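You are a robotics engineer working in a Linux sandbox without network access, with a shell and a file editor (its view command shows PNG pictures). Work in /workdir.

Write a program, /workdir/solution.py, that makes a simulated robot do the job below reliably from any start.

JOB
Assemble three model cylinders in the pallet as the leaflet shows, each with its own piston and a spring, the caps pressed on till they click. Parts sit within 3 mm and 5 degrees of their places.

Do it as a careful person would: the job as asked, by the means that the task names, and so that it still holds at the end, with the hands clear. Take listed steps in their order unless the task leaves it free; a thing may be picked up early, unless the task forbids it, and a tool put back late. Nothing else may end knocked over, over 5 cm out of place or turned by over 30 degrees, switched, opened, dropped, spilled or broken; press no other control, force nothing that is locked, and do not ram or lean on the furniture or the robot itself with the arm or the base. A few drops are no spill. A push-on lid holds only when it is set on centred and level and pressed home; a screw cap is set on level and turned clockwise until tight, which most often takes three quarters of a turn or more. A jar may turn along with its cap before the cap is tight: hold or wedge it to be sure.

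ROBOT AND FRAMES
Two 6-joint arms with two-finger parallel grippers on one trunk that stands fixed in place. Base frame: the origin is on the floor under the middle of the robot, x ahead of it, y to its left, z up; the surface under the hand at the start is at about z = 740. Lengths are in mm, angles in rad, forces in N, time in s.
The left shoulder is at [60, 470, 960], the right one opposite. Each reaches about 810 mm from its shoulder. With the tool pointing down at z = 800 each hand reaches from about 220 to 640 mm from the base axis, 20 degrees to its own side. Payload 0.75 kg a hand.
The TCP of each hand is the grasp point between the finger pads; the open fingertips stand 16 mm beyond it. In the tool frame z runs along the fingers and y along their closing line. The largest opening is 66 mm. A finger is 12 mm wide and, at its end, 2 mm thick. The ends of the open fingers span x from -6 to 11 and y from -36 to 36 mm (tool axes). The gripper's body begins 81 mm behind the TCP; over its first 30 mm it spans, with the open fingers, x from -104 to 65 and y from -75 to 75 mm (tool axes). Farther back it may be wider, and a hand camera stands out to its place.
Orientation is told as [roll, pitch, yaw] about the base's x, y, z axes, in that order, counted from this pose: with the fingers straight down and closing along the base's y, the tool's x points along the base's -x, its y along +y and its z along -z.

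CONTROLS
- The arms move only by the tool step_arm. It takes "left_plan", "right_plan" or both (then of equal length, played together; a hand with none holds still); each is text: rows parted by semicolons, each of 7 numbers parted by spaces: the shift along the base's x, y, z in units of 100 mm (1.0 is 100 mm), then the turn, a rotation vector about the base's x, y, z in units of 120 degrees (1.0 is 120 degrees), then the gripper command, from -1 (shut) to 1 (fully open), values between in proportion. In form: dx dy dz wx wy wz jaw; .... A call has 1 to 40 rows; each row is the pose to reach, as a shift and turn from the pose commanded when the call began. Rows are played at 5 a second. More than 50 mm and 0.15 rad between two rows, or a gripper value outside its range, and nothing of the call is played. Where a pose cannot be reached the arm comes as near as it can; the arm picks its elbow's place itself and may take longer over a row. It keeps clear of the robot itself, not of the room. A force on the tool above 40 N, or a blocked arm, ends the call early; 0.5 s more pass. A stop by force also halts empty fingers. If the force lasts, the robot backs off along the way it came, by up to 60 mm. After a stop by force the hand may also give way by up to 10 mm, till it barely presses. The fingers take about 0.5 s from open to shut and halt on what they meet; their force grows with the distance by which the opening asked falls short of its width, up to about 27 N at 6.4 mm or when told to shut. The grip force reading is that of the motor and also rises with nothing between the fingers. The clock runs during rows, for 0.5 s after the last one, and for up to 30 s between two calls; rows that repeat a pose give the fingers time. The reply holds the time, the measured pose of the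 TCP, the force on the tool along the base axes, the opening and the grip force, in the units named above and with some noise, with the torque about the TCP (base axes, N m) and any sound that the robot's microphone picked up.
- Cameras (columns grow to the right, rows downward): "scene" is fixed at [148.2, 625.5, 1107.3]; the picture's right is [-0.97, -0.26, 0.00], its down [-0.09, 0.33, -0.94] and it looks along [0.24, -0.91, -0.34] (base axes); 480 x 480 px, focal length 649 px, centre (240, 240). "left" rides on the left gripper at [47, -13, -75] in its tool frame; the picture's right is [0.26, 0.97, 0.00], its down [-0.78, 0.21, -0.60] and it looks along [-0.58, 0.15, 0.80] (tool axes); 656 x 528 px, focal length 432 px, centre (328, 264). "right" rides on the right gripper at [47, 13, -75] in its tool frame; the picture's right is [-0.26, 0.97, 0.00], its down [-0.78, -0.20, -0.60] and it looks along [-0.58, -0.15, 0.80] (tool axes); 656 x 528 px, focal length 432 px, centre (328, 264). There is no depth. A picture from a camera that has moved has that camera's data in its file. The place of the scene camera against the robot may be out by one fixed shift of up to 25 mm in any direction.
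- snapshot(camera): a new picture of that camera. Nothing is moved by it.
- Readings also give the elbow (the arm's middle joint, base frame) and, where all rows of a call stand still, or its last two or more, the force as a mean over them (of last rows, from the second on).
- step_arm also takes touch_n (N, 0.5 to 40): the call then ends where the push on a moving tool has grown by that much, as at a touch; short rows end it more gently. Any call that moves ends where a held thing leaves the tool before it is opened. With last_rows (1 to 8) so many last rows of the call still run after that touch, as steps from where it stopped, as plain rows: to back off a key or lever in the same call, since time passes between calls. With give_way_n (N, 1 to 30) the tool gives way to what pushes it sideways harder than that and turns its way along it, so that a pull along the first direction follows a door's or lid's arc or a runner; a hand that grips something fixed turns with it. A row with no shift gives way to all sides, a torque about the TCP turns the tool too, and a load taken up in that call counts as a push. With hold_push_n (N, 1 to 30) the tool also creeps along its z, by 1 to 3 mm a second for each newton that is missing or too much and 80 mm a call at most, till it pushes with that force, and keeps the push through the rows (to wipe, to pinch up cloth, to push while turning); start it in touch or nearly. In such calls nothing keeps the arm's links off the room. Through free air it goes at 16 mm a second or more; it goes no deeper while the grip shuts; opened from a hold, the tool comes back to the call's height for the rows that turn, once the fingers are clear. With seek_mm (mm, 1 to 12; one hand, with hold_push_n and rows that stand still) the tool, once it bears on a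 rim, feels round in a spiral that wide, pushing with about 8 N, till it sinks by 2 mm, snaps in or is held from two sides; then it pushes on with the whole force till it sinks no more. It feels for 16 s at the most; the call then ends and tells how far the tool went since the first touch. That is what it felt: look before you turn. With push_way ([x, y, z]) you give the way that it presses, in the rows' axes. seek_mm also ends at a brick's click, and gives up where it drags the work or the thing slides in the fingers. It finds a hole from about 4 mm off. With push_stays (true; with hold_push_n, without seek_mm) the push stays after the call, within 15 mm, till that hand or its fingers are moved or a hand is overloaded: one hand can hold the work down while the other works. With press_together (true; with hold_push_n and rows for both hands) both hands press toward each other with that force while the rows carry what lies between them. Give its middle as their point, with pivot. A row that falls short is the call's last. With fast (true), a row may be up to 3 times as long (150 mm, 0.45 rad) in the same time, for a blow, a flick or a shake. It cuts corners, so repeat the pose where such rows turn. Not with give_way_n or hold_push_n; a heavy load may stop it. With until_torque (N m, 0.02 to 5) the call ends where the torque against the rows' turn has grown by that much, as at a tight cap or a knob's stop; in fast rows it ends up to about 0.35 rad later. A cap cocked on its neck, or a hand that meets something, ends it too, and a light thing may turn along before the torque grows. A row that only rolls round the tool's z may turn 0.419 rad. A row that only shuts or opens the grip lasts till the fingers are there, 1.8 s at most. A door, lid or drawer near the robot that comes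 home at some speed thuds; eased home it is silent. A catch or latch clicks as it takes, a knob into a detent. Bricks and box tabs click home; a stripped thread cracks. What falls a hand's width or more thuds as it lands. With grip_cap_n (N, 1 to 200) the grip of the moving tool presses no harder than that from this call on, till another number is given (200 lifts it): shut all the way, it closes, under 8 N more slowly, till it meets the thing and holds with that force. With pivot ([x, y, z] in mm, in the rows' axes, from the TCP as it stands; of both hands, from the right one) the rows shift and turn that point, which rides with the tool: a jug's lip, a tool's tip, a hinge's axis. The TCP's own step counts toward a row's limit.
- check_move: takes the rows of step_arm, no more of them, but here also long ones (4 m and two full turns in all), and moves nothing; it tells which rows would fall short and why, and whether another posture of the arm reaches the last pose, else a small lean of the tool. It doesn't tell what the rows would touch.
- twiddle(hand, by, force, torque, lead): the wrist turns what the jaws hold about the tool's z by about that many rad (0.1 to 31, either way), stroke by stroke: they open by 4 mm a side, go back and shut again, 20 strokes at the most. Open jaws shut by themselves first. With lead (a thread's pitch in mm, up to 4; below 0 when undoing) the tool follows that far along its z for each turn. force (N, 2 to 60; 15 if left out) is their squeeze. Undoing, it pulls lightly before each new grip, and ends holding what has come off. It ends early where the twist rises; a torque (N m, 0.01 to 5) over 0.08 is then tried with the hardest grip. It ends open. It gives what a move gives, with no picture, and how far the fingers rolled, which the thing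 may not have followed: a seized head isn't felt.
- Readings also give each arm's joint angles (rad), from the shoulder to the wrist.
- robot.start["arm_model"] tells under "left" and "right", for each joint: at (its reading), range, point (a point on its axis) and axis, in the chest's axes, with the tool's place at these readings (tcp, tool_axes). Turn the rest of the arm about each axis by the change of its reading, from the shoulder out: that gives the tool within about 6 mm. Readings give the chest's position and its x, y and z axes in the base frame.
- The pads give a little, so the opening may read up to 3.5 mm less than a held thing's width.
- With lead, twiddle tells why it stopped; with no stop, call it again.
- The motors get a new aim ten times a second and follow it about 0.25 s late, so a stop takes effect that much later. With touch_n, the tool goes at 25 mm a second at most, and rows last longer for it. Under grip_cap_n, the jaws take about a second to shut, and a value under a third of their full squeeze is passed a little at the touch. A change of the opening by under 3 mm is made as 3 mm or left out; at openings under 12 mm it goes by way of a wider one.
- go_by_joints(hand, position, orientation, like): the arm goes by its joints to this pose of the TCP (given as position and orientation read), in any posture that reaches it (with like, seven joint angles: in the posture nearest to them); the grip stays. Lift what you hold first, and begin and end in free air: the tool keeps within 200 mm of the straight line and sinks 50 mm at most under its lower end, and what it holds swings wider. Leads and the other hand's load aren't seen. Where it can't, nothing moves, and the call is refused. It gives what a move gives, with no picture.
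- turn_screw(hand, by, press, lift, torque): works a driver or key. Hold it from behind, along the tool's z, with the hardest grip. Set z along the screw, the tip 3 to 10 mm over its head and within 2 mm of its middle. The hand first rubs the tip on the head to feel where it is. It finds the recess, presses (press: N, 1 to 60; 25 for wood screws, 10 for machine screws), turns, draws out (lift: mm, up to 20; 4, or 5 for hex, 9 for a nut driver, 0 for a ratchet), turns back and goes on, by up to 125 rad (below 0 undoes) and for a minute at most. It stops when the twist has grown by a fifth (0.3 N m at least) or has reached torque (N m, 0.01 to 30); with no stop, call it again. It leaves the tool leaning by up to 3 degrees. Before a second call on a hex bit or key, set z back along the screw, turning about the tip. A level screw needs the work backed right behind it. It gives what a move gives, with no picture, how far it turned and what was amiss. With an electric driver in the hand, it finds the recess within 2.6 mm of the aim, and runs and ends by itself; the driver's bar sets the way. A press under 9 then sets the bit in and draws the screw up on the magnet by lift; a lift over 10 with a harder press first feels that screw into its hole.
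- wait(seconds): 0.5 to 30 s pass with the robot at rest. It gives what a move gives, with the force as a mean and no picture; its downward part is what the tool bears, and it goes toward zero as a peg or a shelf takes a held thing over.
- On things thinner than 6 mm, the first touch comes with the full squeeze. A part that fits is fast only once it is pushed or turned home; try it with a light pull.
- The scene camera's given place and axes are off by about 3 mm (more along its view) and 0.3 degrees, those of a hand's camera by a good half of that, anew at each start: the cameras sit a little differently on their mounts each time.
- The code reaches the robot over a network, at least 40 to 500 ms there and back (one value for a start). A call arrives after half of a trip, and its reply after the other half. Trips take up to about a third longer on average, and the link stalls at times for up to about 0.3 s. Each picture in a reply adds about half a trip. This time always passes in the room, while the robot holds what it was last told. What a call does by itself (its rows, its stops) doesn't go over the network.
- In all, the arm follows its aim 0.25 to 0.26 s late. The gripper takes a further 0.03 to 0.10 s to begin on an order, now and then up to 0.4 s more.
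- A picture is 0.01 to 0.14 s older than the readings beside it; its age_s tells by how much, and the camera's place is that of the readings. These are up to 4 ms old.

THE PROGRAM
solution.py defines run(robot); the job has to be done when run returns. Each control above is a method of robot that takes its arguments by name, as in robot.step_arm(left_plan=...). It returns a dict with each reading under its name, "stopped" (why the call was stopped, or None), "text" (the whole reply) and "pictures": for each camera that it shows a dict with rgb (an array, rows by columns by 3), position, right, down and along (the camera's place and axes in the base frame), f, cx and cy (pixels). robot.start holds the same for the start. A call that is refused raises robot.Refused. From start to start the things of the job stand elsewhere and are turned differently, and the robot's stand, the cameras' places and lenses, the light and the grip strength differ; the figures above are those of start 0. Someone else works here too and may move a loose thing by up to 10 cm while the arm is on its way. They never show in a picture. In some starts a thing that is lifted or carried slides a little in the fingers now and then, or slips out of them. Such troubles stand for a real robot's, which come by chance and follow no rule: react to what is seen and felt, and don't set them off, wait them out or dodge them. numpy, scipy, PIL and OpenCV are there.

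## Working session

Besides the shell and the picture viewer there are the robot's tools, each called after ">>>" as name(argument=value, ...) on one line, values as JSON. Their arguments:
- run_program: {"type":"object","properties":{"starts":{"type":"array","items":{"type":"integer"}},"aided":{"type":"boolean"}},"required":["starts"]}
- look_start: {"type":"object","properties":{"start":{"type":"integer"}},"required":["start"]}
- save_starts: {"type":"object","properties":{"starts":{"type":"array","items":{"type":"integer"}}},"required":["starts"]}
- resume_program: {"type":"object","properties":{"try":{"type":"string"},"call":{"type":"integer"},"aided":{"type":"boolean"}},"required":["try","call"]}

Start 0 reads:
t: 0.0
left_position: [331.3, 125.0, 1049.7]
left_orientation: [0.017, 0.012, -0.002]
left_force: [-0.1, 0.6, -0.4]
left_moment: [0.0, 0.0, -0.01]
left_finger_gap: 66.1
left_finger_force: 0.1
left_joint angles: [0.904, 0.293, 0.0, 1.213, 0.0, 1.658, 0.902]
left_elbow: [148.9, 357.1, 1229.9]
right_position: [372.0, -187.9, 982.5]
right_orientation: [-0.014, 0.016, 0.005]
right_force: [0.0, -0.5, 0.2]
right_moment: [0.01, 0.0, -0.03]
right_finger_gap: 66.1
right_finger_force: 0.0
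right_joint angles: [0.735, 0.243, 0.0, 1.511, 0.0, 1.41, 0.73]
right_elbow: [156.9, -382.8, 1237.0]
chest position: [-0.1, -0.1, 960.1]
chest axes: [[1.0, 0.0004, 0.0], [-0.0004, 1.0, 0.0], [0.0, 0.0, 1.0]]
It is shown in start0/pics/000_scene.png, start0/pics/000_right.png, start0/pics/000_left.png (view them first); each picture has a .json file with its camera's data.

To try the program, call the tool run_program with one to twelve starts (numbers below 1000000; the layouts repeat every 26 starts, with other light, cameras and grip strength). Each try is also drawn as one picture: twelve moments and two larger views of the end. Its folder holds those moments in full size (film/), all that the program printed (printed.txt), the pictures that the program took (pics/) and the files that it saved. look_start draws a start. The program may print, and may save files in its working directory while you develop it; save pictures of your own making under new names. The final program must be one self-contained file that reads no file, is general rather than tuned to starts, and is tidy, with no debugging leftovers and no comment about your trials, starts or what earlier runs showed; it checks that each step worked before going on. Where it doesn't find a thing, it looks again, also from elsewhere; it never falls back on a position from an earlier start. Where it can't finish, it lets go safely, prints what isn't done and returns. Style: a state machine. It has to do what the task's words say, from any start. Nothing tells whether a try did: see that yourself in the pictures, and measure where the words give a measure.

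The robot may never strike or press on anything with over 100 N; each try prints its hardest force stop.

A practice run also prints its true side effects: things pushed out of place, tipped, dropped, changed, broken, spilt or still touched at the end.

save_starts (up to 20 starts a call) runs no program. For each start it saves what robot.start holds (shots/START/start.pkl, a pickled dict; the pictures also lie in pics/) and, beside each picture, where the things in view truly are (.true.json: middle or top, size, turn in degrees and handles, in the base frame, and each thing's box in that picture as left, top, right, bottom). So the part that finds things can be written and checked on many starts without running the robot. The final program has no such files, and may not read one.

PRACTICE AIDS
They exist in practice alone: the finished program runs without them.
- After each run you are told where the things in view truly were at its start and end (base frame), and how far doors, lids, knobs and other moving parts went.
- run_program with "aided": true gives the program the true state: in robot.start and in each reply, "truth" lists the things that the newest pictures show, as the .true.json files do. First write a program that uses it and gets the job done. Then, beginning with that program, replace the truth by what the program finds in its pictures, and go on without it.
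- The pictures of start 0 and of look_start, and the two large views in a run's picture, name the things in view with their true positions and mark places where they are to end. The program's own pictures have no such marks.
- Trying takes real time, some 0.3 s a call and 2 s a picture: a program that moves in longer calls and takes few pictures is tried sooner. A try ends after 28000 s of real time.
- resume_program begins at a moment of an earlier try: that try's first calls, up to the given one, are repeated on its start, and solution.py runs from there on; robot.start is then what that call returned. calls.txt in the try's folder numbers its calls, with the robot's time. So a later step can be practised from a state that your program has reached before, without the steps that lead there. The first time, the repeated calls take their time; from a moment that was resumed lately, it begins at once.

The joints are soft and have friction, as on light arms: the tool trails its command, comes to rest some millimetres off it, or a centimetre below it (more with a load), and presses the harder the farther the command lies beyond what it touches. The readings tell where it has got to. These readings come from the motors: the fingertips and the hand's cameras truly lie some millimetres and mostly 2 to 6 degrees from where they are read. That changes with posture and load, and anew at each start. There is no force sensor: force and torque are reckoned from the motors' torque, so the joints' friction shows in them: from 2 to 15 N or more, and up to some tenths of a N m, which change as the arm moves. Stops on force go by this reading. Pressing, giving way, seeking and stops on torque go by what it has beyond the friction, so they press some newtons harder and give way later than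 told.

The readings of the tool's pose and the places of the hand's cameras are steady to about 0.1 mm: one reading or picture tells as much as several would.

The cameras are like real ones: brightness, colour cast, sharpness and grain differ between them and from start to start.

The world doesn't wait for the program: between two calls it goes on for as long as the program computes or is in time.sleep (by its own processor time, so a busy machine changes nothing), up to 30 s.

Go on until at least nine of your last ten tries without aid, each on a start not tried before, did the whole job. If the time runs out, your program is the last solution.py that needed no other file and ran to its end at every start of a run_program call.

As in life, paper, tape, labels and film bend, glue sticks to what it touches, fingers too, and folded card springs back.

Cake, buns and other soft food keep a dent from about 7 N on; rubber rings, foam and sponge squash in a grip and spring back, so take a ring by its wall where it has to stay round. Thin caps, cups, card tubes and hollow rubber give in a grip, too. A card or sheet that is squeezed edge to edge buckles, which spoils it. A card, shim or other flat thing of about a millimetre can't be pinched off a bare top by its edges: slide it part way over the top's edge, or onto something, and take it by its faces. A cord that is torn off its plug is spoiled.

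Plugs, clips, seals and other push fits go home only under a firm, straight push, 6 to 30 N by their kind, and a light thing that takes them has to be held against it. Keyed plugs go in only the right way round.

```bash
cd /workdir; ls -laR . | head -50; for f in start0/pics/*.json; do echo $f; cat $f; echo; done; nproc; free -g; python3 -V
```

```text
.:
total 16
drwxr-xr-x  4 agent agent 4096 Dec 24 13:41 .
drwxr-xr-x 22 root  root  4096 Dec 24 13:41 ..
drwxr-xr-x  2 agent agent 4096 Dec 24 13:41 pics
drwxr-xr-x  3 agent agent 4096 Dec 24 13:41 start0

./pics:
total 8
drwxr-xr-x 2 agent agent 4096 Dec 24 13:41 .
drwxr-xr-x 4 agent agent 4096 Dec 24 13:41 ..

./start0:
total 12
drwxr-xr-x 3 agent agent 4096 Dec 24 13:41 .
drwxr-xr-x 4 agent agent 4096 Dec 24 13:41 ..
drwxr-xr-x 2 agent agent 4096 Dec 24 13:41 pics

./start0/pics:
total 1304
drwxr-xr-x 2 agent agent   4096 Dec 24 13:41 .
drwxr-xr-x 3 agent agent   4096 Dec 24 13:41 ..
-rw-r--r-- 1 agent agent    196 Jan  1  1970 000_left.json
-rw-r--r-- 1 agent agent 489132 Jan  1  1970 000_left.png
-rw-r--r-- 1 agent agent    199 Jan  1  1970 000_right.json
-rw-r--r-- 1 agent agent 438749 Jan  1  1970 000_right.png
-rw-r--r-- 1 agent agent    195 Jan  1  1970 000_scene.json
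-rw-r--r-- 1 agent agent 379601 Jan  1  1970 000_scene.png
start0/pics/000_left.json
{"position": [285.4, 111.4, 1125.0], "right": [-0.2547, 0.9668, 0.0203], "down": [0.7841, 0.1942, 0.5895], "along": [0.5659, 0.1661, -0.8075], "f": 431.9, "cx": 328.0, "cy": 264.0, "age_s": 0.038}
start0/pics/000_right.json
{"position": [325.9, -174.2, 1058.5], "right": [0.2507, 0.9679, -0.0186], "down": [0.7866, -0.1924, 0.5867], "along": [0.5643, -0.1617, -0.8096], "f": 431.9, "cx": 328.0, "cy": 264.0, "age_s": 0.045}
start0/pics/000_scene.json
{"position": [148.2, 625.5, 1107.3], "right": [-0.9655, -0.2603, 0.0], "down": [-0.089, 0.3302, -0.9397], "along": [0.2446, -0.9073, -0.342], "f": 649.1, "cx": 240.0, "cy": 240.0, "age_s": 0.079}
2
               total        used        free      shared  buff/cache   available
Mem:               3           0           3           0           0           3
Swap:              0           0           0
Python 3.13.15
```

View /workdir/start0/pics/000_scene.png

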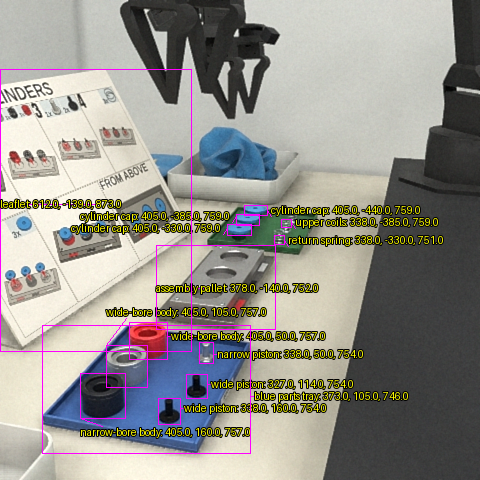

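View /workdir/start0/pics/000_right.png

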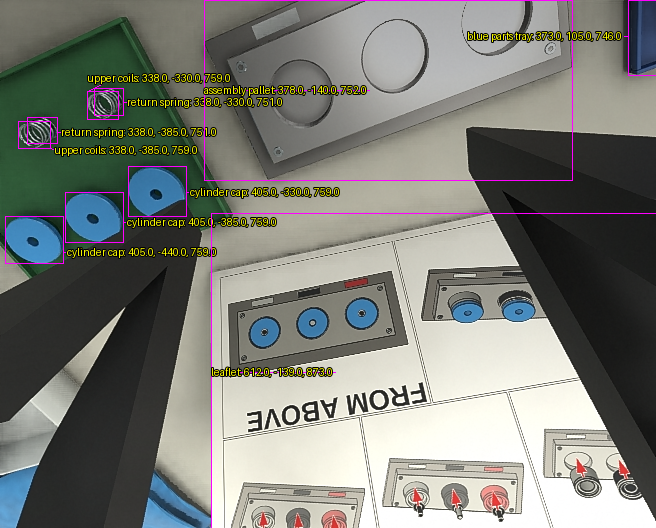

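View /workdir/start0/pics/000_left.png

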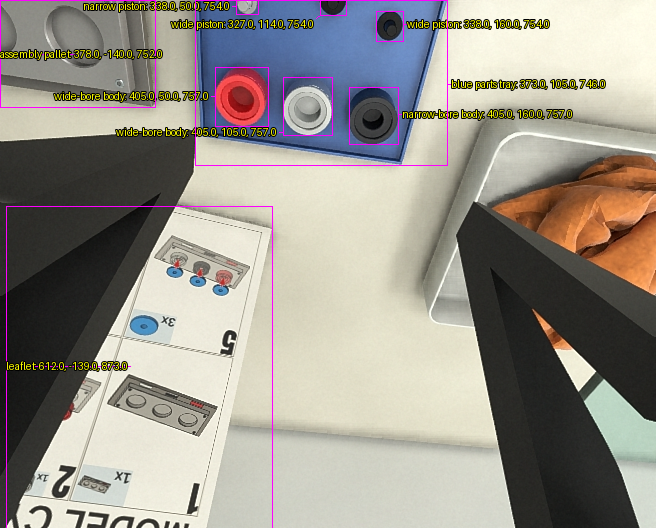

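>>> save_starts(starts=[0,1,2,3,4,5,6,7,8,9,10,11,12])

```text
shots/0: start.pkl, pics/000_scene.true.json, pics/000_right.true.json, pics/000_left.true.json
shots/1: start.pkl, pics/000_scene.true.json, pics/000_right.true.json, pics/000_left.true.json
shots/2: start.pkl, pics/000_scene.true.json, pics/000_right.true.json, pics/000_left.true.json
shots/3: start.pkl, pics/000_scene.true.json, pics/000_right.true.json, pics/000_left.true.json
shots/4: start.pkl, pics/000_scene.true.json, pics/000_right.true.json, pics/000_left.true.json
shots/5: start.pkl, pics/000_scene.true.json, pics/000_right.true.json, pics/000_left.true.json
shots/6: start.pkl, pics/000_scene.true.json, pics/000_right.true.json, pics/000_left.true.json
shots/7: start.pkl, pics/000_scene.true.json, pics/000_right.true.json, pics/000_left.true.json
shots/8: start.pkl, pics/000_scene.true.json, pics/000_right.true.json, pics/000_left.true.json
shots/9: start.pkl, pics/000_scene.true.json, pics/000_right.true.json, pics/000_left.true.json
shots/10: start.pkl, pics/000_scene.true.json, pics/000_right.true.json, pics/000_left.true.json
shots/11: start.pkl, pics/000_scene.true.json, pics/000_right.true.json, pics/000_left.true.json
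shots/12: start.pkl, pics/000_scene.true.json, pics/000_right.true.json, pics/000_left.true.json
```

>>> look_start(start=1)

```text
t: 0.0
left_position: [330.7, 126.3, 1036.8]
left_orientation: [0.016, 0.012, -0.005]
left_force: [-0.3, 0.3, -0.2]
left_moment: [0.0, 0.02, -0.02]
left_finger_gap: 66.0
left_finger_force: 0.1
left_joint angles: [0.904, 0.284, 0.0, 1.267, 0.002, 1.609, 0.897]
left_elbow: [147.9, 359.0, 1231.1]
right_position: [390.9, -142.1, 954.5]
right_orientation: [-0.014, 0.016, 0.004]
right_force: [-0.3, 0.1, -0.4]
right_moment: [0.02, 0.02, -0.01]
right_finger_gap: 66.0
right_finger_force: 0.0
right_joint angles: [0.78, 0.415, 0.0, 1.344, 0.0, 1.403, 0.775]
right_elbow: [185.0, -346.0, 1209.8]
chest position: [-0.1, 0.1, 960.0]
chest axes: [[1.0, 0.0, 0.0], [0.0, 1.0, 0.0], [0.0, 0.0, 1.0]]
pictures: runs/002_start1/pics/000_scene.png, runs/002_start1/pics/000_right.png, runs/002_start1/pics/000_left.png
```

>>> save_starts(starts=[13,14,15,16,17,18,19,20,21,22,23,24,25])

```text
shots/13: start.pkl, pics/000_scene.true.json, pics/000_right.true.json, pics/000_left.true.json
shots/14: start.pkl, pics/000_scene.true.json, pics/000_right.true.json, pics/000_left.true.json
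shots/15: start.pkl, pics/000_scene.true.json, pics/000_right.true.json, pics/000_left.true.json
shots/16: start.pkl, pics/000_scene.true.json, pics/000_right.true.json, pics/000_left.true.json
shots/17: start.pkl, pics/000_scene.true.json, pics/000_right.true.json, pics/000_left.true.json
shots/18: start.pkl, pics/000_scene.true.json, pics/000_right.true.json, pics/000_left.true.json
shots/19: start.pkl, pics/000_scene.true.json, pics/000_right.true.json, pics/000_left.true.json
shots/20: start.pkl, pics/000_scene.true.json, pics/000_right.true.json, pics/000_left.true.json
shots/21: start.pkl, pics/000_scene.true.json, pics/000_right.true.json, pics/000_left.true.json
shots/22: start.pkl, pics/000_scene.true.json, pics/000_right.true.json, pics/000_left.true.json
shots/23: start.pkl, pics/000_scene.true.json, pics/000_right.true.json, pics/000_left.true.json
shots/24: start.pkl, pics/000_scene.true.json, pics/000_right.true.json, pics/000_left.true.json
shots/25: start.pkl, pics/000_scene.true.json, pics/000_right.true.json, pics/000_left.true.json
```

```bash
cd /workdir; ls shots/0 shots/0/pics; cat shots/0/pics/000_scene.true.json; echo; python3 -c "
import pickle
d=pickle.load(open('shots/0/start.pkl','rb'))
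for k,v in d.items():
    if k=='pictures':
        for c,p in v.items():
            print(c,{a:(b if a!='rgb' else b.shape) for a,b in p.items()})
    else: print(k,repr(v))
"; pip list 2>/dev/null
```

```text
shots/0:
pics
start.pkl

shots/0/pics:
000_left.json
000_left.png
000_left.true.json
000_right.json
000_right.png
000_right.true.json
000_scene.json
000_scene.png
000_scene.true.json
{"time_s": 0.0, "things": [{"name": "wide-bore body", "centre": [405.0, 50.0, 757.0], "size": [40.0, 40.0, 25.0], "yaw": 90.0, "tilt": 0, "foot_top_z": [745.0, 770.0], "box": [129, 322, 167, 359]}, {"name": "wide piston", "centre": [327.0, 114.0, 754.0], "size": [20.0, 20.0, 19.0], "yaw": -178.0, "tilt": 0, "foot_top_z": [745.0, 764.0], "box": [186, 374, 207, 398]}, {"name": "narrow-bore body", "centre": [405.0, 160.0, 757.0], "size": [40.0, 40.0, 25.0], "yaw": 90.0, "tilt": 0, "foot_top_z": [745.0, 770.0], "box": [80, 373, 125, 418]}, {"name": "narrow piston", "centre": [338.0, 50.0, 754.0], "size": [16.0, 16.0, 19.0], "yaw": 90.0, "tilt": 0, "foot_top_z": [745.0, 764.0], "box": [199, 342, 213, 363]}, {"name": "return spring", "centre": [338.0, -330.0, 751.0], "size": [16.0, 16.0, 12.0], "yaw": 90.0, "tilt": 0, "foot_top_z": [745.0, 756.0], "box": [274, 235, 284, 244]}, {"name": "wide-bore body", "centre": [405.0, 105.0, 757.0], "size": [40.0, 40.0, 25.0], "yaw": 90.0, "tilt": 0, "foot_top_z": [745.0, 770.0], "box": [106, 345, 147, 387]}, {"name": "wide piston", "centre": [338.0, 160.0, 754.0], "size": [20.0, 20.0, 19.0], "yaw": 90.0, "tilt": 0, "foot_top_z": [745.0, 764.0], "box": [158, 398, 180, 424]}, {"name": "return spring", "centre": [338.0, -385.0, 751.0], "size": [16.0, 16.0, 12.0], "yaw": 90.0, "tilt": 0, "foot_top_z": [745.0, 756.0]}, {"name": "cylinder cap", "centre": [405.0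, -385.0, 759.0], "size": [40.0, 40.0, 9.0], "yaw": 90.0, "tilt": 0, "foot_top_z": [755.0, 764.0], "box": [236, 214, 259, 225]}, {"name": "cylinder cap", "centre": [405.0, -440.0, 759.0], "size": [40.0, 40.0, 9.0], "yaw": 90.0, "tilt": 0, "foot_top_z": [755.0, 764.0], "box": [244, 205, 267, 215]}, {"name": "cylinder cap", "centre": [405.0, -330.0, 759.0], "size": [40.0, 40.0, 9.0], "yaw": 90.0, "tilt": 0, "foot_top_z": [755.0, 764.0], "box": [227, 224, 251, 235]}, {"name": "assembly pallet", "centre": [378.0, -140.0, 752.0], "size": [224.0, 100.0, 24.0], "yaw": -90.0, "tilt": 0, "foot_top_z": [740.0, 764.0], "box": [156, 245, 275, 329]}, {"name": "upper coils", "centre": [338.0, -330.0, 759.0], "moves": "slides", "axis": [0.0, 0.0, -1.0], "now": 0.0, "shut_open": [0.0, 8.0]}, {"name": "leaflet", "centre": [612.0, -139.0, 873.0], "size": [420.0, 193.0, 265.0], "yaw": -97.0, "tilt": 0, "foot_top_z": [740.0, 1005.0], "box": [0, 69, 191, 351]}, {"name": "upper coils", "centre": [338.0, -385.0, 759.0], "moves": "slides", "axis": [0.0, 0.0, -1.0], "now": 0.0, "shut_open": [0.0, 8.0], "box": [281, 219, 291, 227]}, {"name": "blue parts tray", "centre": [373.0, 105.0, 746.0], "size": [185.0, 150.0, 12.0], "yaw": -90.0, "tilt": 0, "foot_top_z": [740.0, 752.0], "box": [42, 325, 250, 453]}]}
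stopped None
text 't: 0.0\nleft_position: [331.3, 125.0, 1049.7]\nleft_orientation: [0.017, 0.012, -0.002]\nleft_force: [-0.1, 0.6, -0.4]\nleft_moment: [0.0, 0.0, -0.01]\nleft_finger_gap: 66.1\nleft_finger_force: 0.1\nleft_joint angles: [0.904, 0.293, 0.0, 1.213, 0.0, 1.658, 0.902]\nleft_elbow: [148.9, 357.1, 1229.9]\nright_position: [372.0, -187.9, 982.5]\nright_orientation: [-0.014, 0.016, 0.005]\nright_force: [0.0, -0.5, 0.2]\nright_moment: [0.01, 0.0, -0.03]\nright_finger_gap: 66.1\nright_finger_force: 0.0\nright_joint angles: [0.735, 0.243, 0.0, 1.511, 0.0, 1.41, 0.73]\nright_elbow: [156.9, -382.8, 1237.0]\nchest position: [-0.1, -0.1, 960.1]\nchest axes: [[1.0, 0.0004, 0.0], [-0.0004, 1.0, 0.0], [0.0, 0.0, 1.0]]'
t 0.0
left_position [331.3, 125.0, 1049.7]
left_orientation [0.017, 0.012, -0.002]
left_force [-0.1, 0.6, -0.4]
left_moment [0.0, 0.0, -0.01]
left_finger_gap 66.1
left_finger_force 0.1
left_joint angles [0.904, 0.293, 0.0, 1.213, 0.0, 1.658, 0.902]
left_elbow [148.9, 357.1, 1229.9]
right_position [372.0, -187.9, 982.5]
right_orientation [-0.014, 0.016, 0.005]
right_force [0.0, -0.5, 0.2]
right_moment [0.01, 0.0, -0.03]
right_finger_gap 66.1
right_finger_force 0.0
right_joint angles [0.735, 0.243, 0.0, 1.511, 0.0, 1.41, 0.73]
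right_elbow [156.9, -382.8, 1237.0]
chest position [-0.1, -0.1, 960.1]
chest axes [[1.0, 0.0004, 0.0], [-0.0004, 1.0, 0.0], [0.0, 0.0, 1.0]]
scene {'position': array([ 148.2,  625.5, 1107.3]), 'right': array([-0.9655, -0.2603,  0.    ]), 'down': array([-0.089 ,  0.3302, -0.9397]), 'along': array([ 0.2446, -0.9073, -0.342 ]), 'f': 649.1, 'cx': 240.0, 'cy': 240.0, 'age_s': 0.079, 'rgb': (480, 480, 3)}
right {'position': array([ 325.9, -174.2, 1058.5]), 'right': array([ 0.2507,  0.9679, -0.0186]), 'down': array([ 0.7866, -0.1924,  0.5867]), 'along': array([ 0.5643, -0.1617, -0.8096]), 'f': 431.9, 'cx': 328.0, 'cy': 264.0, 'age_s': 0.045, 'rgb': (528, 656, 3)}
left {'position': array([ 285.4,  111.4, 1125. ]), 'right': array([-0.2547,  0.9668,  0.0203]), 'down': array([0.7841, 0.1942, 0.5895]), 'along': array([ 0.5659,  0.1661, -0.8075]), 'f': 431.9, 'cx': 328.0, 'cy': 264.0, 'age_s': 0.038, 'rgb': (528, 656, 3)}
arm_model {'left': {'at': [0.90478, 0.29339, 0.0, 1.21248, -0.00035, 1.65754, 0.90234], 'range': [[-3.05433, 3.05433], [-1.81514, 1.22173], [0.0, 0.0], [0.03491, 3.10669], [-3.05433, 3.05433], [-1.8326, 2.19911], [-3.05433, 3.05433]], 'point': [[60.0, 470.0, -48.0], [60.0, 470.0, 0.0], [60.0, 470.0, 0.0], [148.8, 356.9, 269.9], [272.1, 200.0, 282.9], [333.8, 121.5, 289.4], [332.4, 123.4, 184.7]], 'axis': [[0.0, 0.0, -1.0], [0.7863, 0.6178, 0.0], [0.0, 0.0, 0.0], [0.7863, 0.6178, 0.0], [-0.6165, 0.7847, -0.0648], [0.7863, 0.6178, 0.0004], [0.0132, -0.0175, 0.9998]], 'slides': [False, False, False, False, False, False, False], 'tcp': [331.2, 125.0, 89.7], 'tool_axes': [[-0.9999, 0.0016, 0.0125], [0.0018, 0.9998, 0.0175], [-0.0124, 0.0175, -0.9998]]}, 'right': {'at': [0.73513, 0.2433, 0.0, 1.51076, -0.00017, 1.40935, 0.7292], 'range': [[-3.05433, 3.05433], [-1.81514, 1.22173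], [0.0, 0.0], [0.03491, 3.10669], [-3.05433, 3.05433], [-1.8326, 2.19911], [-3.05433, 3.05433]], 'point': [[60.0, -470.0, -48.0], [60.0, -470.0, 0.0], [60.0, -470.0, 0.0], [156.5, -382.8, 276.8], [302.4, -250.9, 240.4], [375.3, -184.9, 222.1], [373.6, -186.5, 117.4]], 'axis': [[0.0, 0.0, 1.0], [-0.6706, 0.7418, 0.0], [0.0, 0.0, 0.0], [-0.6706, 0.7418, 0.0], [0.7294, 0.6594, -0.1823], [-0.6707, 0.7418, -0.0002], [-0.0161, -0.0148, -0.9998]], 'slides': [False, False, False, False, False, False, False], 'tcp': [372.2, -187.9, 22.4], 'tool_axes': [[-0.9999, -0.005, 0.0154], [-0.0052, 0.9999, -0.0148], [-0.0153, -0.0148, -0.9998]]}}
```

```bash
cd /workdir; cat > /tmp/l.py <<'E'
import json,glob,pickle
for s in range(26):
    th={}
    for c in ['scene','left','right']:
        for t in json.load(open(f'shots/{s}/pics/000_{c}.true.json'))['things']:
            th[(t['name'],tuple(t['centre']))]=t
    d=pickle.load(open(f'shots/{s}/start.pkl','rb'))
    print('---',s,d['left_position'],d['right_position'],d['scene']['position'],d['chest position'])
    for k in sorted(th):
        t=th[k]
        if t['name']=='upper coils': continue
        print('   ',t['name'],t['centre'],t.get('size'),t.get('yaw'),t.get('foot_top_z'))
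E
python3 /tmp/l.py | head -150
```

```text
Traceback (most recent call last):
  File "/tmp/l.py", line 8, in <module>
    print('---',s,d['left_position'],d['right_position'],d['scene']['position'],d['chest position'])
                                                         ~^^^^^^^^^
KeyError: 'scene'
```

```bash
cd /workdir; mkdir -p /tmp/v; python3 -c "
from PIL import Image
for c,(w,h) in [('scene',(480,480))]:
  for k in range(3):
    im=Image.new('RGB',(w*3,h*3))
    for i in range(9):
        s=k*9+i
        if s<26: im.paste(Image.open(f'shots/{s}/pics/000_{c}.png'),(i%3*w,i//3*h))
    im.save(f'/tmp/v/{c}{k}.png')
"
```

```text
(no output)
```

View /tmp/v/scene0.png

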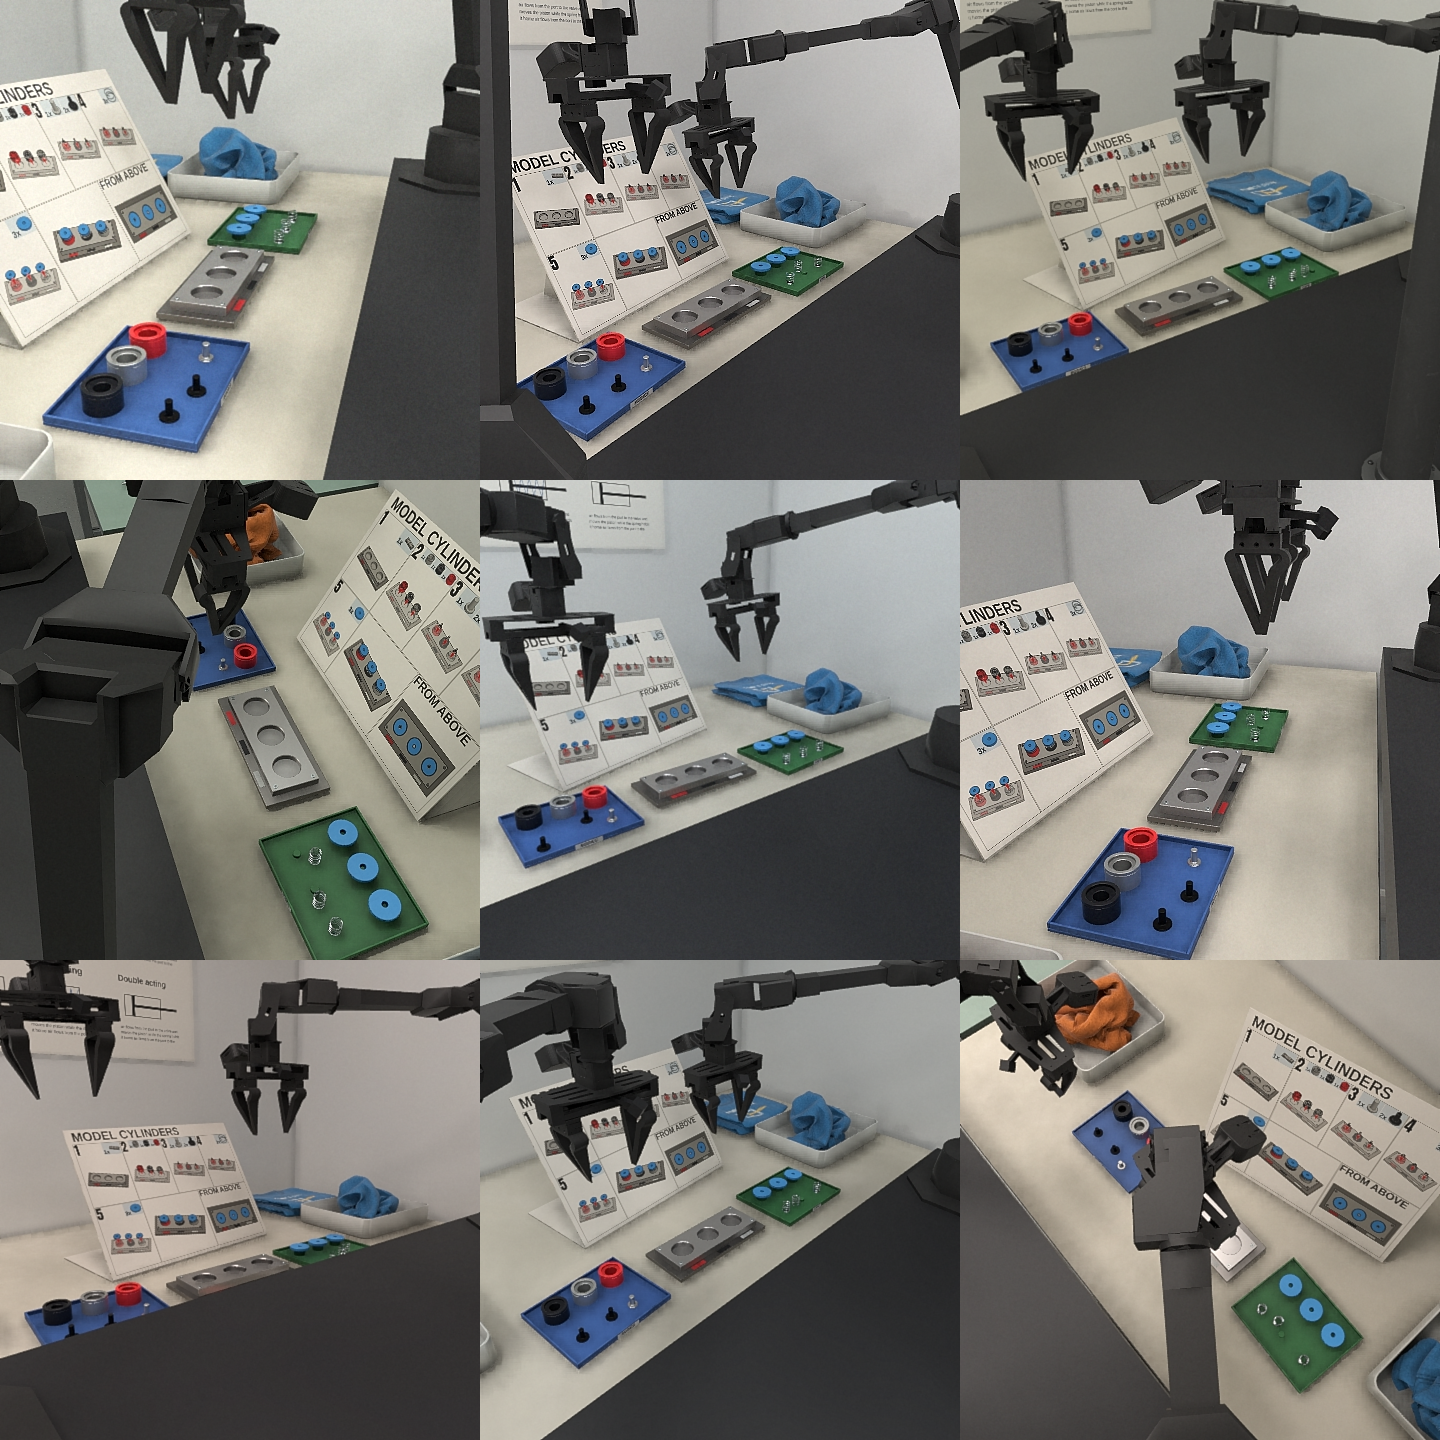

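```bash
cd /workdir; cat > /tmp/l.py <<'E'
import json,glob,pickle
short={'wide-bore body':'WB','narrow-bore body':'NB','wide piston':'wp','narrow piston':'np','return spring':'sp','cylinder cap':'cap','assembly pallet':'PAL','leaflet':'LF','blue parts tray':'BT'}
for s in range(26):
    th={}
    for c in ['scene','left','right']:
        for t in json.load(open(f'shots/{s}/pics/000_{c}.true.json'))['things']:
            th[(t['name'],tuple(t['centre']))]=t
    d=pickle.load(open(f'shots/{s}/start.pkl','rb'))
    print('---',s,d['left_position'],d['right_position'],d['pictures']['scene']['position'],d['pictures']['left']['f'],d['pictures']['right']['f'])
    o=[]
    for k in sorted(th):
        t=th[k]
        if t['name']=='upper coils': continue
        n=short.get(t['name'],t['name'])
        c=t['centre']
        o.append(f"{n}({c[0]:.0f},{c[1]:.0f}"+(f",{c[2]:.0f},y{t['yaw']:.0f}" if n in('PAL','LF','BT') or n not in short.values() else '')+')')
    print('   ',' '.join(o))
E
python3 /tmp/l.py
```

```text
--- 0 [331.3, 125.0, 1049.7] [372.0, -187.9, 982.5] [ 148.2  625.5 1107.3] 431.9 431.9
    PAL(378,-140,752,y-90) BT(373,105,746,y-90) cap(405,-440) cap(405,-385) cap(405,-330) LF(612,-139,873,y-97) np(338,50) NB(405,160) sp(338,-385) sp(338,-330) wp(327,114) wp(338,160) WB(405,50) WB(405,105)
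--- 1 [330.7, 126.3, 1036.8] [390.9, -142.1, 954.5] [-135.3  533.8 1162.9] 431.9 431.9
    PAL(378,-90,752,y-90) cap(405,-390) cap(405,-335) cap(405,-280) green parts tray(373,-335,749,y-90) LF(585,-93,873,y-85) np(340,97) NB(398,212) sp(338,-280) sp(358,-344) wp(332,206) wp(336,152) WB(403,157) WB(407,102)
--- 2 [312.9, 166.2, 1084.1] [269.0, -105.8, 1074.2] [-532.8  497.7 1366.5] 431.9 431.9
    PAL(378,-90,752,y-90) BT(373,155,746,y-90) cap(405,-390) cap(405,-335) cap(405,-280) np(338,100) NB(405,210) sp(338,-368) sp(338,-335) sp(338,-280) wp(338,155) wp(338,210) WB(405,100) WB(405,155)
--- 3 [394.8, 276.1, 1005.5] [282.5, -58.8, 1046.9] [ 133.7 -608.4 1461.7] 431.9 431.9Traceback (most recent call last):
  File "/tmp/l.py", line 16, in <module>
    o.append(f"{n}({c[0]:.0f},{c[1]:.0f}"+(f",{c[2]:.0f},y{t['yaw']:.0f}" if n in('PAL','LF','BT') or n not in short.values() else '')+')')
                                                           ~^^^^^^^
KeyError: 'yaw'
```

```bash
cd /workdir; sed -i "s/t\['yaw'\]/t.get('yaw',0)/" /tmp/l.py; python3 /tmp/l.py
```

```text
--- 0 [331.3, 125.0, 1049.7] [372.0, -187.9, 982.5] [ 148.2  625.5 1107.3] 431.9 431.9
    PAL(378,-140,752,y-90) BT(373,105,746,y-90) cap(405,-440) cap(405,-385) cap(405,-330) LF(612,-139,873,y-97) np(338,50) NB(405,160) sp(338,-385) sp(338,-330) wp(327,114) wp(338,160) WB(405,50) WB(405,105)
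--- 1 [330.7, 126.3, 1036.8] [390.9, -142.1, 954.5] [-135.3  533.8 1162.9] 431.9 431.9
    PAL(378,-90,752,y-90) cap(405,-390) cap(405,-335) cap(405,-280) green parts tray(373,-335,749,y-90) LF(585,-93,873,y-85) np(340,97) NB(398,212) sp(338,-280) sp(358,-344) wp(332,206) wp(336,152) WB(403,157) WB(407,102)
--- 2 [312.9, 166.2, 1084.1] [269.0, -105.8, 1074.2] [-532.8  497.7 1366.5] 431.9 431.9
    PAL(378,-90,752,y-90) BT(373,155,746,y-90) cap(405,-390) cap(405,-335) cap(405,-280) np(338,100) NB(405,210) sp(338,-368) sp(338,-335) sp(338,-280) wp(338,155) wp(338,210) WB(405,100) WB(405,155)
--- 3 [394.8, 276.1, 1005.5] [282.5, -58.8, 1046.9] [ 133.7 -608.4 1461.7] 431.9 431.9
    PAL(378,-40,752,y-90) BT(372,203,746,y-89) cap(407,-232) cap(409,-287) cap(411,-342) np(362,146) NB(403,258) orange t-shirt(502,491,780,y0) sp(339,-306) sp(344,-344) sp(360,-249) shirt basket(500,495,765,y-90) wp(337,203) WB(404,148) WB(404,203)
--- 4 [344.6, 74.1, 979.8] [434.7, -321.1, 979.3] [-221.6  256.2 1141.7] 431.9 431.9
    PAL(428,-190,752,y-90) BT(423,55,746,y-90) cap(446,-380) cap(450,-434) cap(454,-489) green parts tray(418,-437,749,y-86) np(388,0) NB(455,110) sp(383,-439) sp(387,-494) wp(375,113) wp(410,34) WB(455,0) WB(455,55)
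--- 5 [317.5, 155.8, 1049.4] [342.2, -84.9, 1030.2] [ 220.  721. 1156.] 431.9 431.9
    PAL(428,-40,752,y-90) BT(426,202,746,y-91) cap(455,-340) cap(455,-285) cap(455,-230) np(391,148) NB(459,257) sp(388,-340) sp(388,-230) sp(410,-303) wp(378,208) wp(392,258) WB(458,147) WB(458,202)
--- 6 [334.4, 251.3, 1077.3] [340.4, -88.9, 1019.6] [-269.   449.  1058.5] 431.9 431.9
    PAL(378,-40,752,y-90) cap(405,-340) cap(405,-285) cap(405,-230) green parts tray(373,-285,749,y-90) np(342,151) NB(413,259) sp(330,-249) sp(338,-285) sp(354,-316) wp(344,206) wp(346,261) WB(409,149) WB(411,204)
--- 7 [330.9, 125.7, 1019.6] [388.7, -149.6, 977.6] [-139.7  412.8 1306.7] 431.9 431.9
    PAL(378,-90,752,y-90) BT(381,155,746,y-85) cap(405,-390) cap(405,-335) cap(405,-280) LF(645,-112,873,y-84) np(344,112) NB(408,212) sp(338,-313) sp(338,-280) wp(341,207) wp(346,152) WB(413,157) WB(417,102)
--- 8 [339.1, 243.8, 999.8] [340.1, -91.5, 1029.1] [ 211.  -255.7 1668.4] 431.9 431.9
    PAL(428,-40,752,y-90) BT(422,201,746,y-88) cap(454,-342) cap(456,-287) cap(459,-233) np(376,163) NB(452,257) sp(387,-339) sp(392,-229) sp(400,-264) wp(385,254) wp(387,199) WB(454,202) WB(456,147)
--- 9 [335.2, 113.4, 1036.2] [315.6, -158.9, 1057.3] [-138.3  438.  1240.2] 431.9 431.9
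    PAL(378,-140,752,y-90) BT(373,105,746,y-90) cap(405,-440) cap(405,-385) cap(405,-330) LF(597,-118,873,y-95) np(338,50) NB(405,160) sp(338,-440) sp(338,-385) sp(338,-330) wp(338,105) wp(338,160) WB(405,50) WB(405,105)
--- 10 [303.0, 183.3, 1077.4] [341.3, -84.8, 985.3] [  48.6  590.4 1199.8] 431.9 431.9
    PAL(478,-40,752,y-90) cap(505,-340) cap(505,-285) cap(505,-230) np(437,149) NB(502,260) sp(434,-319) sp(438,-285) sp(438,-230) wp(427,264) wp(436,204) WB(503,205) WB(504,150)
--- 11 [343.9, 79.3, 1016.3] [317.4, -155.2, 1053.4] [ -50.  -312.5 1998.3] 431.9 431.9
    PAL(378,-140,752,y-90) BT(373,105,746,y-90) cap(408,-445) cap(415,-390) cap(422,-336) LF(634,-123,873,y-89) np(338,50) NB(405,160) sp(349,-345) sp(362,-441) sp(366,-401) wp(338,105) wp(345,145) WB(405,50) WB(405,105)
--- 12 [316.2, 158.9, 1050.6] [370.3, -191.6, 1026.1] [-380.2 1186.  1386.4] 431.9 431.9
    PAL(428,-90,752,y-90) BT(423,155,746,y-90) cap(465,-283) cap(468,-338) cap(471,-393) np(388,100) NB(455,210) sp(384,-294) sp(401,-342) sp(417,-378) wp(388,155) wp(404,193) WB(455,100) WB(455,155)
--- 13 [312.5, 166.4, 1080.2] [337.4, -101.7, 1024.9] [  61.2  613.8 1175.1] 431.9 431.9
    PAL(378,-90,752,y-90) BT(364,152,746,y-92) cap(405,-390) cap(405,-335) cap(405,-280) np(327,99) NB(398,206) sp(329,-374) sp(338,-335) sp(338,-303) wp(329,154) wp(331,209) WB(394,96) WB(396,151)
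--- 14 [309.7, 172.5, 1063.2] [325.6, -137.5, 1052.7] [ -75.8  528.7 1211.6] 431.9 431.9
    PAL(378,-90,752,y-90) BT(373,155,746,y-90) cap(413,-394) cap(416,-340) cap(420,-285) np(338,100) NB(405,210) sp(346,-390) sp(349,-335) sp(353,-280) wp(338,210) wp(355,154) WB(405,100) WB(405,155)
--- 15 [344.5, 79.6, 1037.2] [366.5, -276.2, 1027.4] [-409.6  621.8 1257.8] 431.9 431.9
    PAL(378,-190,752,y-90) BT(378,54,746,y-89) cap(405,-490) cap(405,-435) cap(405,-380) np(367,-1) NB(409,109) sp(324,-478) sp(338,-380) sp(358,-449) wp(342,108) wp(343,53) WB(410,-1) WB(410,54)
--- 16 [335.6, 111.4, 997.9] [323.0, -143.5, 1028.8] [ -58.   497.4 1248. ] 431.9 431.9
    PAL(378,-140,752,y-90) BT(373,105,746,y-90) cap(405,-440) cap(405,-385) cap(405,-330) LF(581,-167,873,y-93) np(338,50) NB(405,160) sp(355,-331) sp(358,-425) sp(360,-383) wp(338,105) wp(338,160) WB(405,50) WB(405,105)
--- 17 [325.7, 138.5, 1017.0] [328.9, -127.7, 1007.3] [  94.5  571.8 1210.6] 431.9 431.9
    PAL(478,-90,752,y-90) BT(473,155,746,y-90) cap(505,-390) cap(505,-335) cap(505,-280) green parts tray(473,-335,749,y-90) np(427,121) NB(505,210) sp(438,-390) sp(441,-354) wp(438,155) wp(438,210) WB(505,100) WB(505,155)
--- 18 [348.7, 51.8, 997.7] [358.2, -214.6, 1024.3] [-391.2  595.6 1205.9] 431.9 431.9
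    PAL(428,-190,752,y-90) BT(423,55,746,y-90) cap(455,-490) cap(455,-435) cap(455,-380) np(388,0) NB(467,111) sp(388,-490) sp(388,-380) sp(391,-414) wp(388,55) wp(388,110) WB(455,0) WB(455,55)
--- 19 [322.7, 144.9, 1052.1] [276.3, -83.1, 1052.0] [ 140.8 -194.8 1689.6] 431.9 431.9
    PAL(378,-90,752,y-90) BT(373,155,746,y-90) cap(405,-390) cap(405,-335) cap(405,-280) np(338,100) NB(405,210) sp(338,-335) sp(351,-380) sp(357,-296) wp(338,210) wp(360,159) WB(405,100) WB(405,155)
--- 20 [317.7, 155.4, 1061.0] [341.9, -83.0, 996.8] [ -51.2  997.2 1221.6] 431.9 431.9
    PAL(428,-40,752,y-90) cap(455,-340) cap(455,-285) cap(455,-230) LF(633,-59,873,y-89) np(406,173) NB(455,260) sp(383,-299) sp(388,-340) sp(388,-230) wp(388,205) wp(394,251) WB(455,150) WB(455,205)
--- 21 [346.2, 71.0, 1013.6] [382.2, -254.5, 1053.0] [ 321.3  623.3 1236. ] 431.9 431.9
    PAL(378,-140,752,y-90) BT(373,102,746,y-88) cap(405,-440) cap(405,-385) cap(405,-330) green parts tray(373,-385,749,y-90) np(364,52) NB(404,158) sp(338,-440) sp(338,-385) wp(332,140) wp(338,101) WB(405,103) WB(407,48)
--- 22 [340.2, 94.0, 1006.3] [373.9, -184.7, 986.6] [ 152.1  656.5 1048.1] 431.9 431.9
    PAL(378,-140,752,y-90) BT(373,105,746,y-90) cap(405,-440) cap(405,-385) cap(405,-330) np(338,50) NB(405,160) sp(338,-330) sp(346,-367) sp(357,-421) wp(338,105) wp(338,160) WB(405,50) WB(405,105)
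--- 23 [314.7, 161.8, 1057.1] [278.0, -74.1, 954.4] [-228.8  466.8 1206. ] 431.9 431.9
    PAL(378,-40,752,y-90) cap(405,-340) cap(405,-285) cap(405,-230) green parts tray(373,-285,749,y-90) np(349,149) NB(412,261) sp(338,-340) sp(338,-285) sp(338,-230) wp(345,259) wp(347,204) WB(414,206) WB(416,151)
--- 24 [458.9, 343.0, 1011.8] [281.8, -62.8, 1057.5] [-281.3  524.9 1119.7] 431.9 431.9
    PAL(378,-40,752,y-90) BT(373,205,746,y-90) cap(421,-232) cap(422,-342) cap(422,-287) np(338,150) NB(405,260) orange t-shirt(502,491,780,y0) sp(346,-255) sp(355,-343) sp(355,-288) shirt basket(500,495,765,y-90) wp(338,205) wp(338,260) WB(405,150) WB(405,205)
--- 25 [281.1, 66.7, 1042.9] [264.3, -116.5, 1085.0] [-255.6  363.  1047.6] 431.9 431.9
    PAL(378,-140,752,y-90) BT(373,105,746,y-90) cap(405,-440) cap(405,-385) cap(405,-330) np(338,50) NB(405,160) sp(338,-385) sp(338,-330) sp(355,-428) wp(333,86) wp(338,160) WB(405,50) WB(405,105)
```

```bash
cd /workdir; python3 -c "
from PIL import Image
im=Image.open('shots/0/pics/000_right.png'); im.resize((1312,1056),Image.LANCZOS).rotate(180).save('/tmp/v/a.png')
im=Image.open('shots/0/pics/000_left.png'); im.resize((1312,1056),Image.LANCZOS).rotate(180).save('/tmp/v/b.png')
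"
```

```text
(no output)
```

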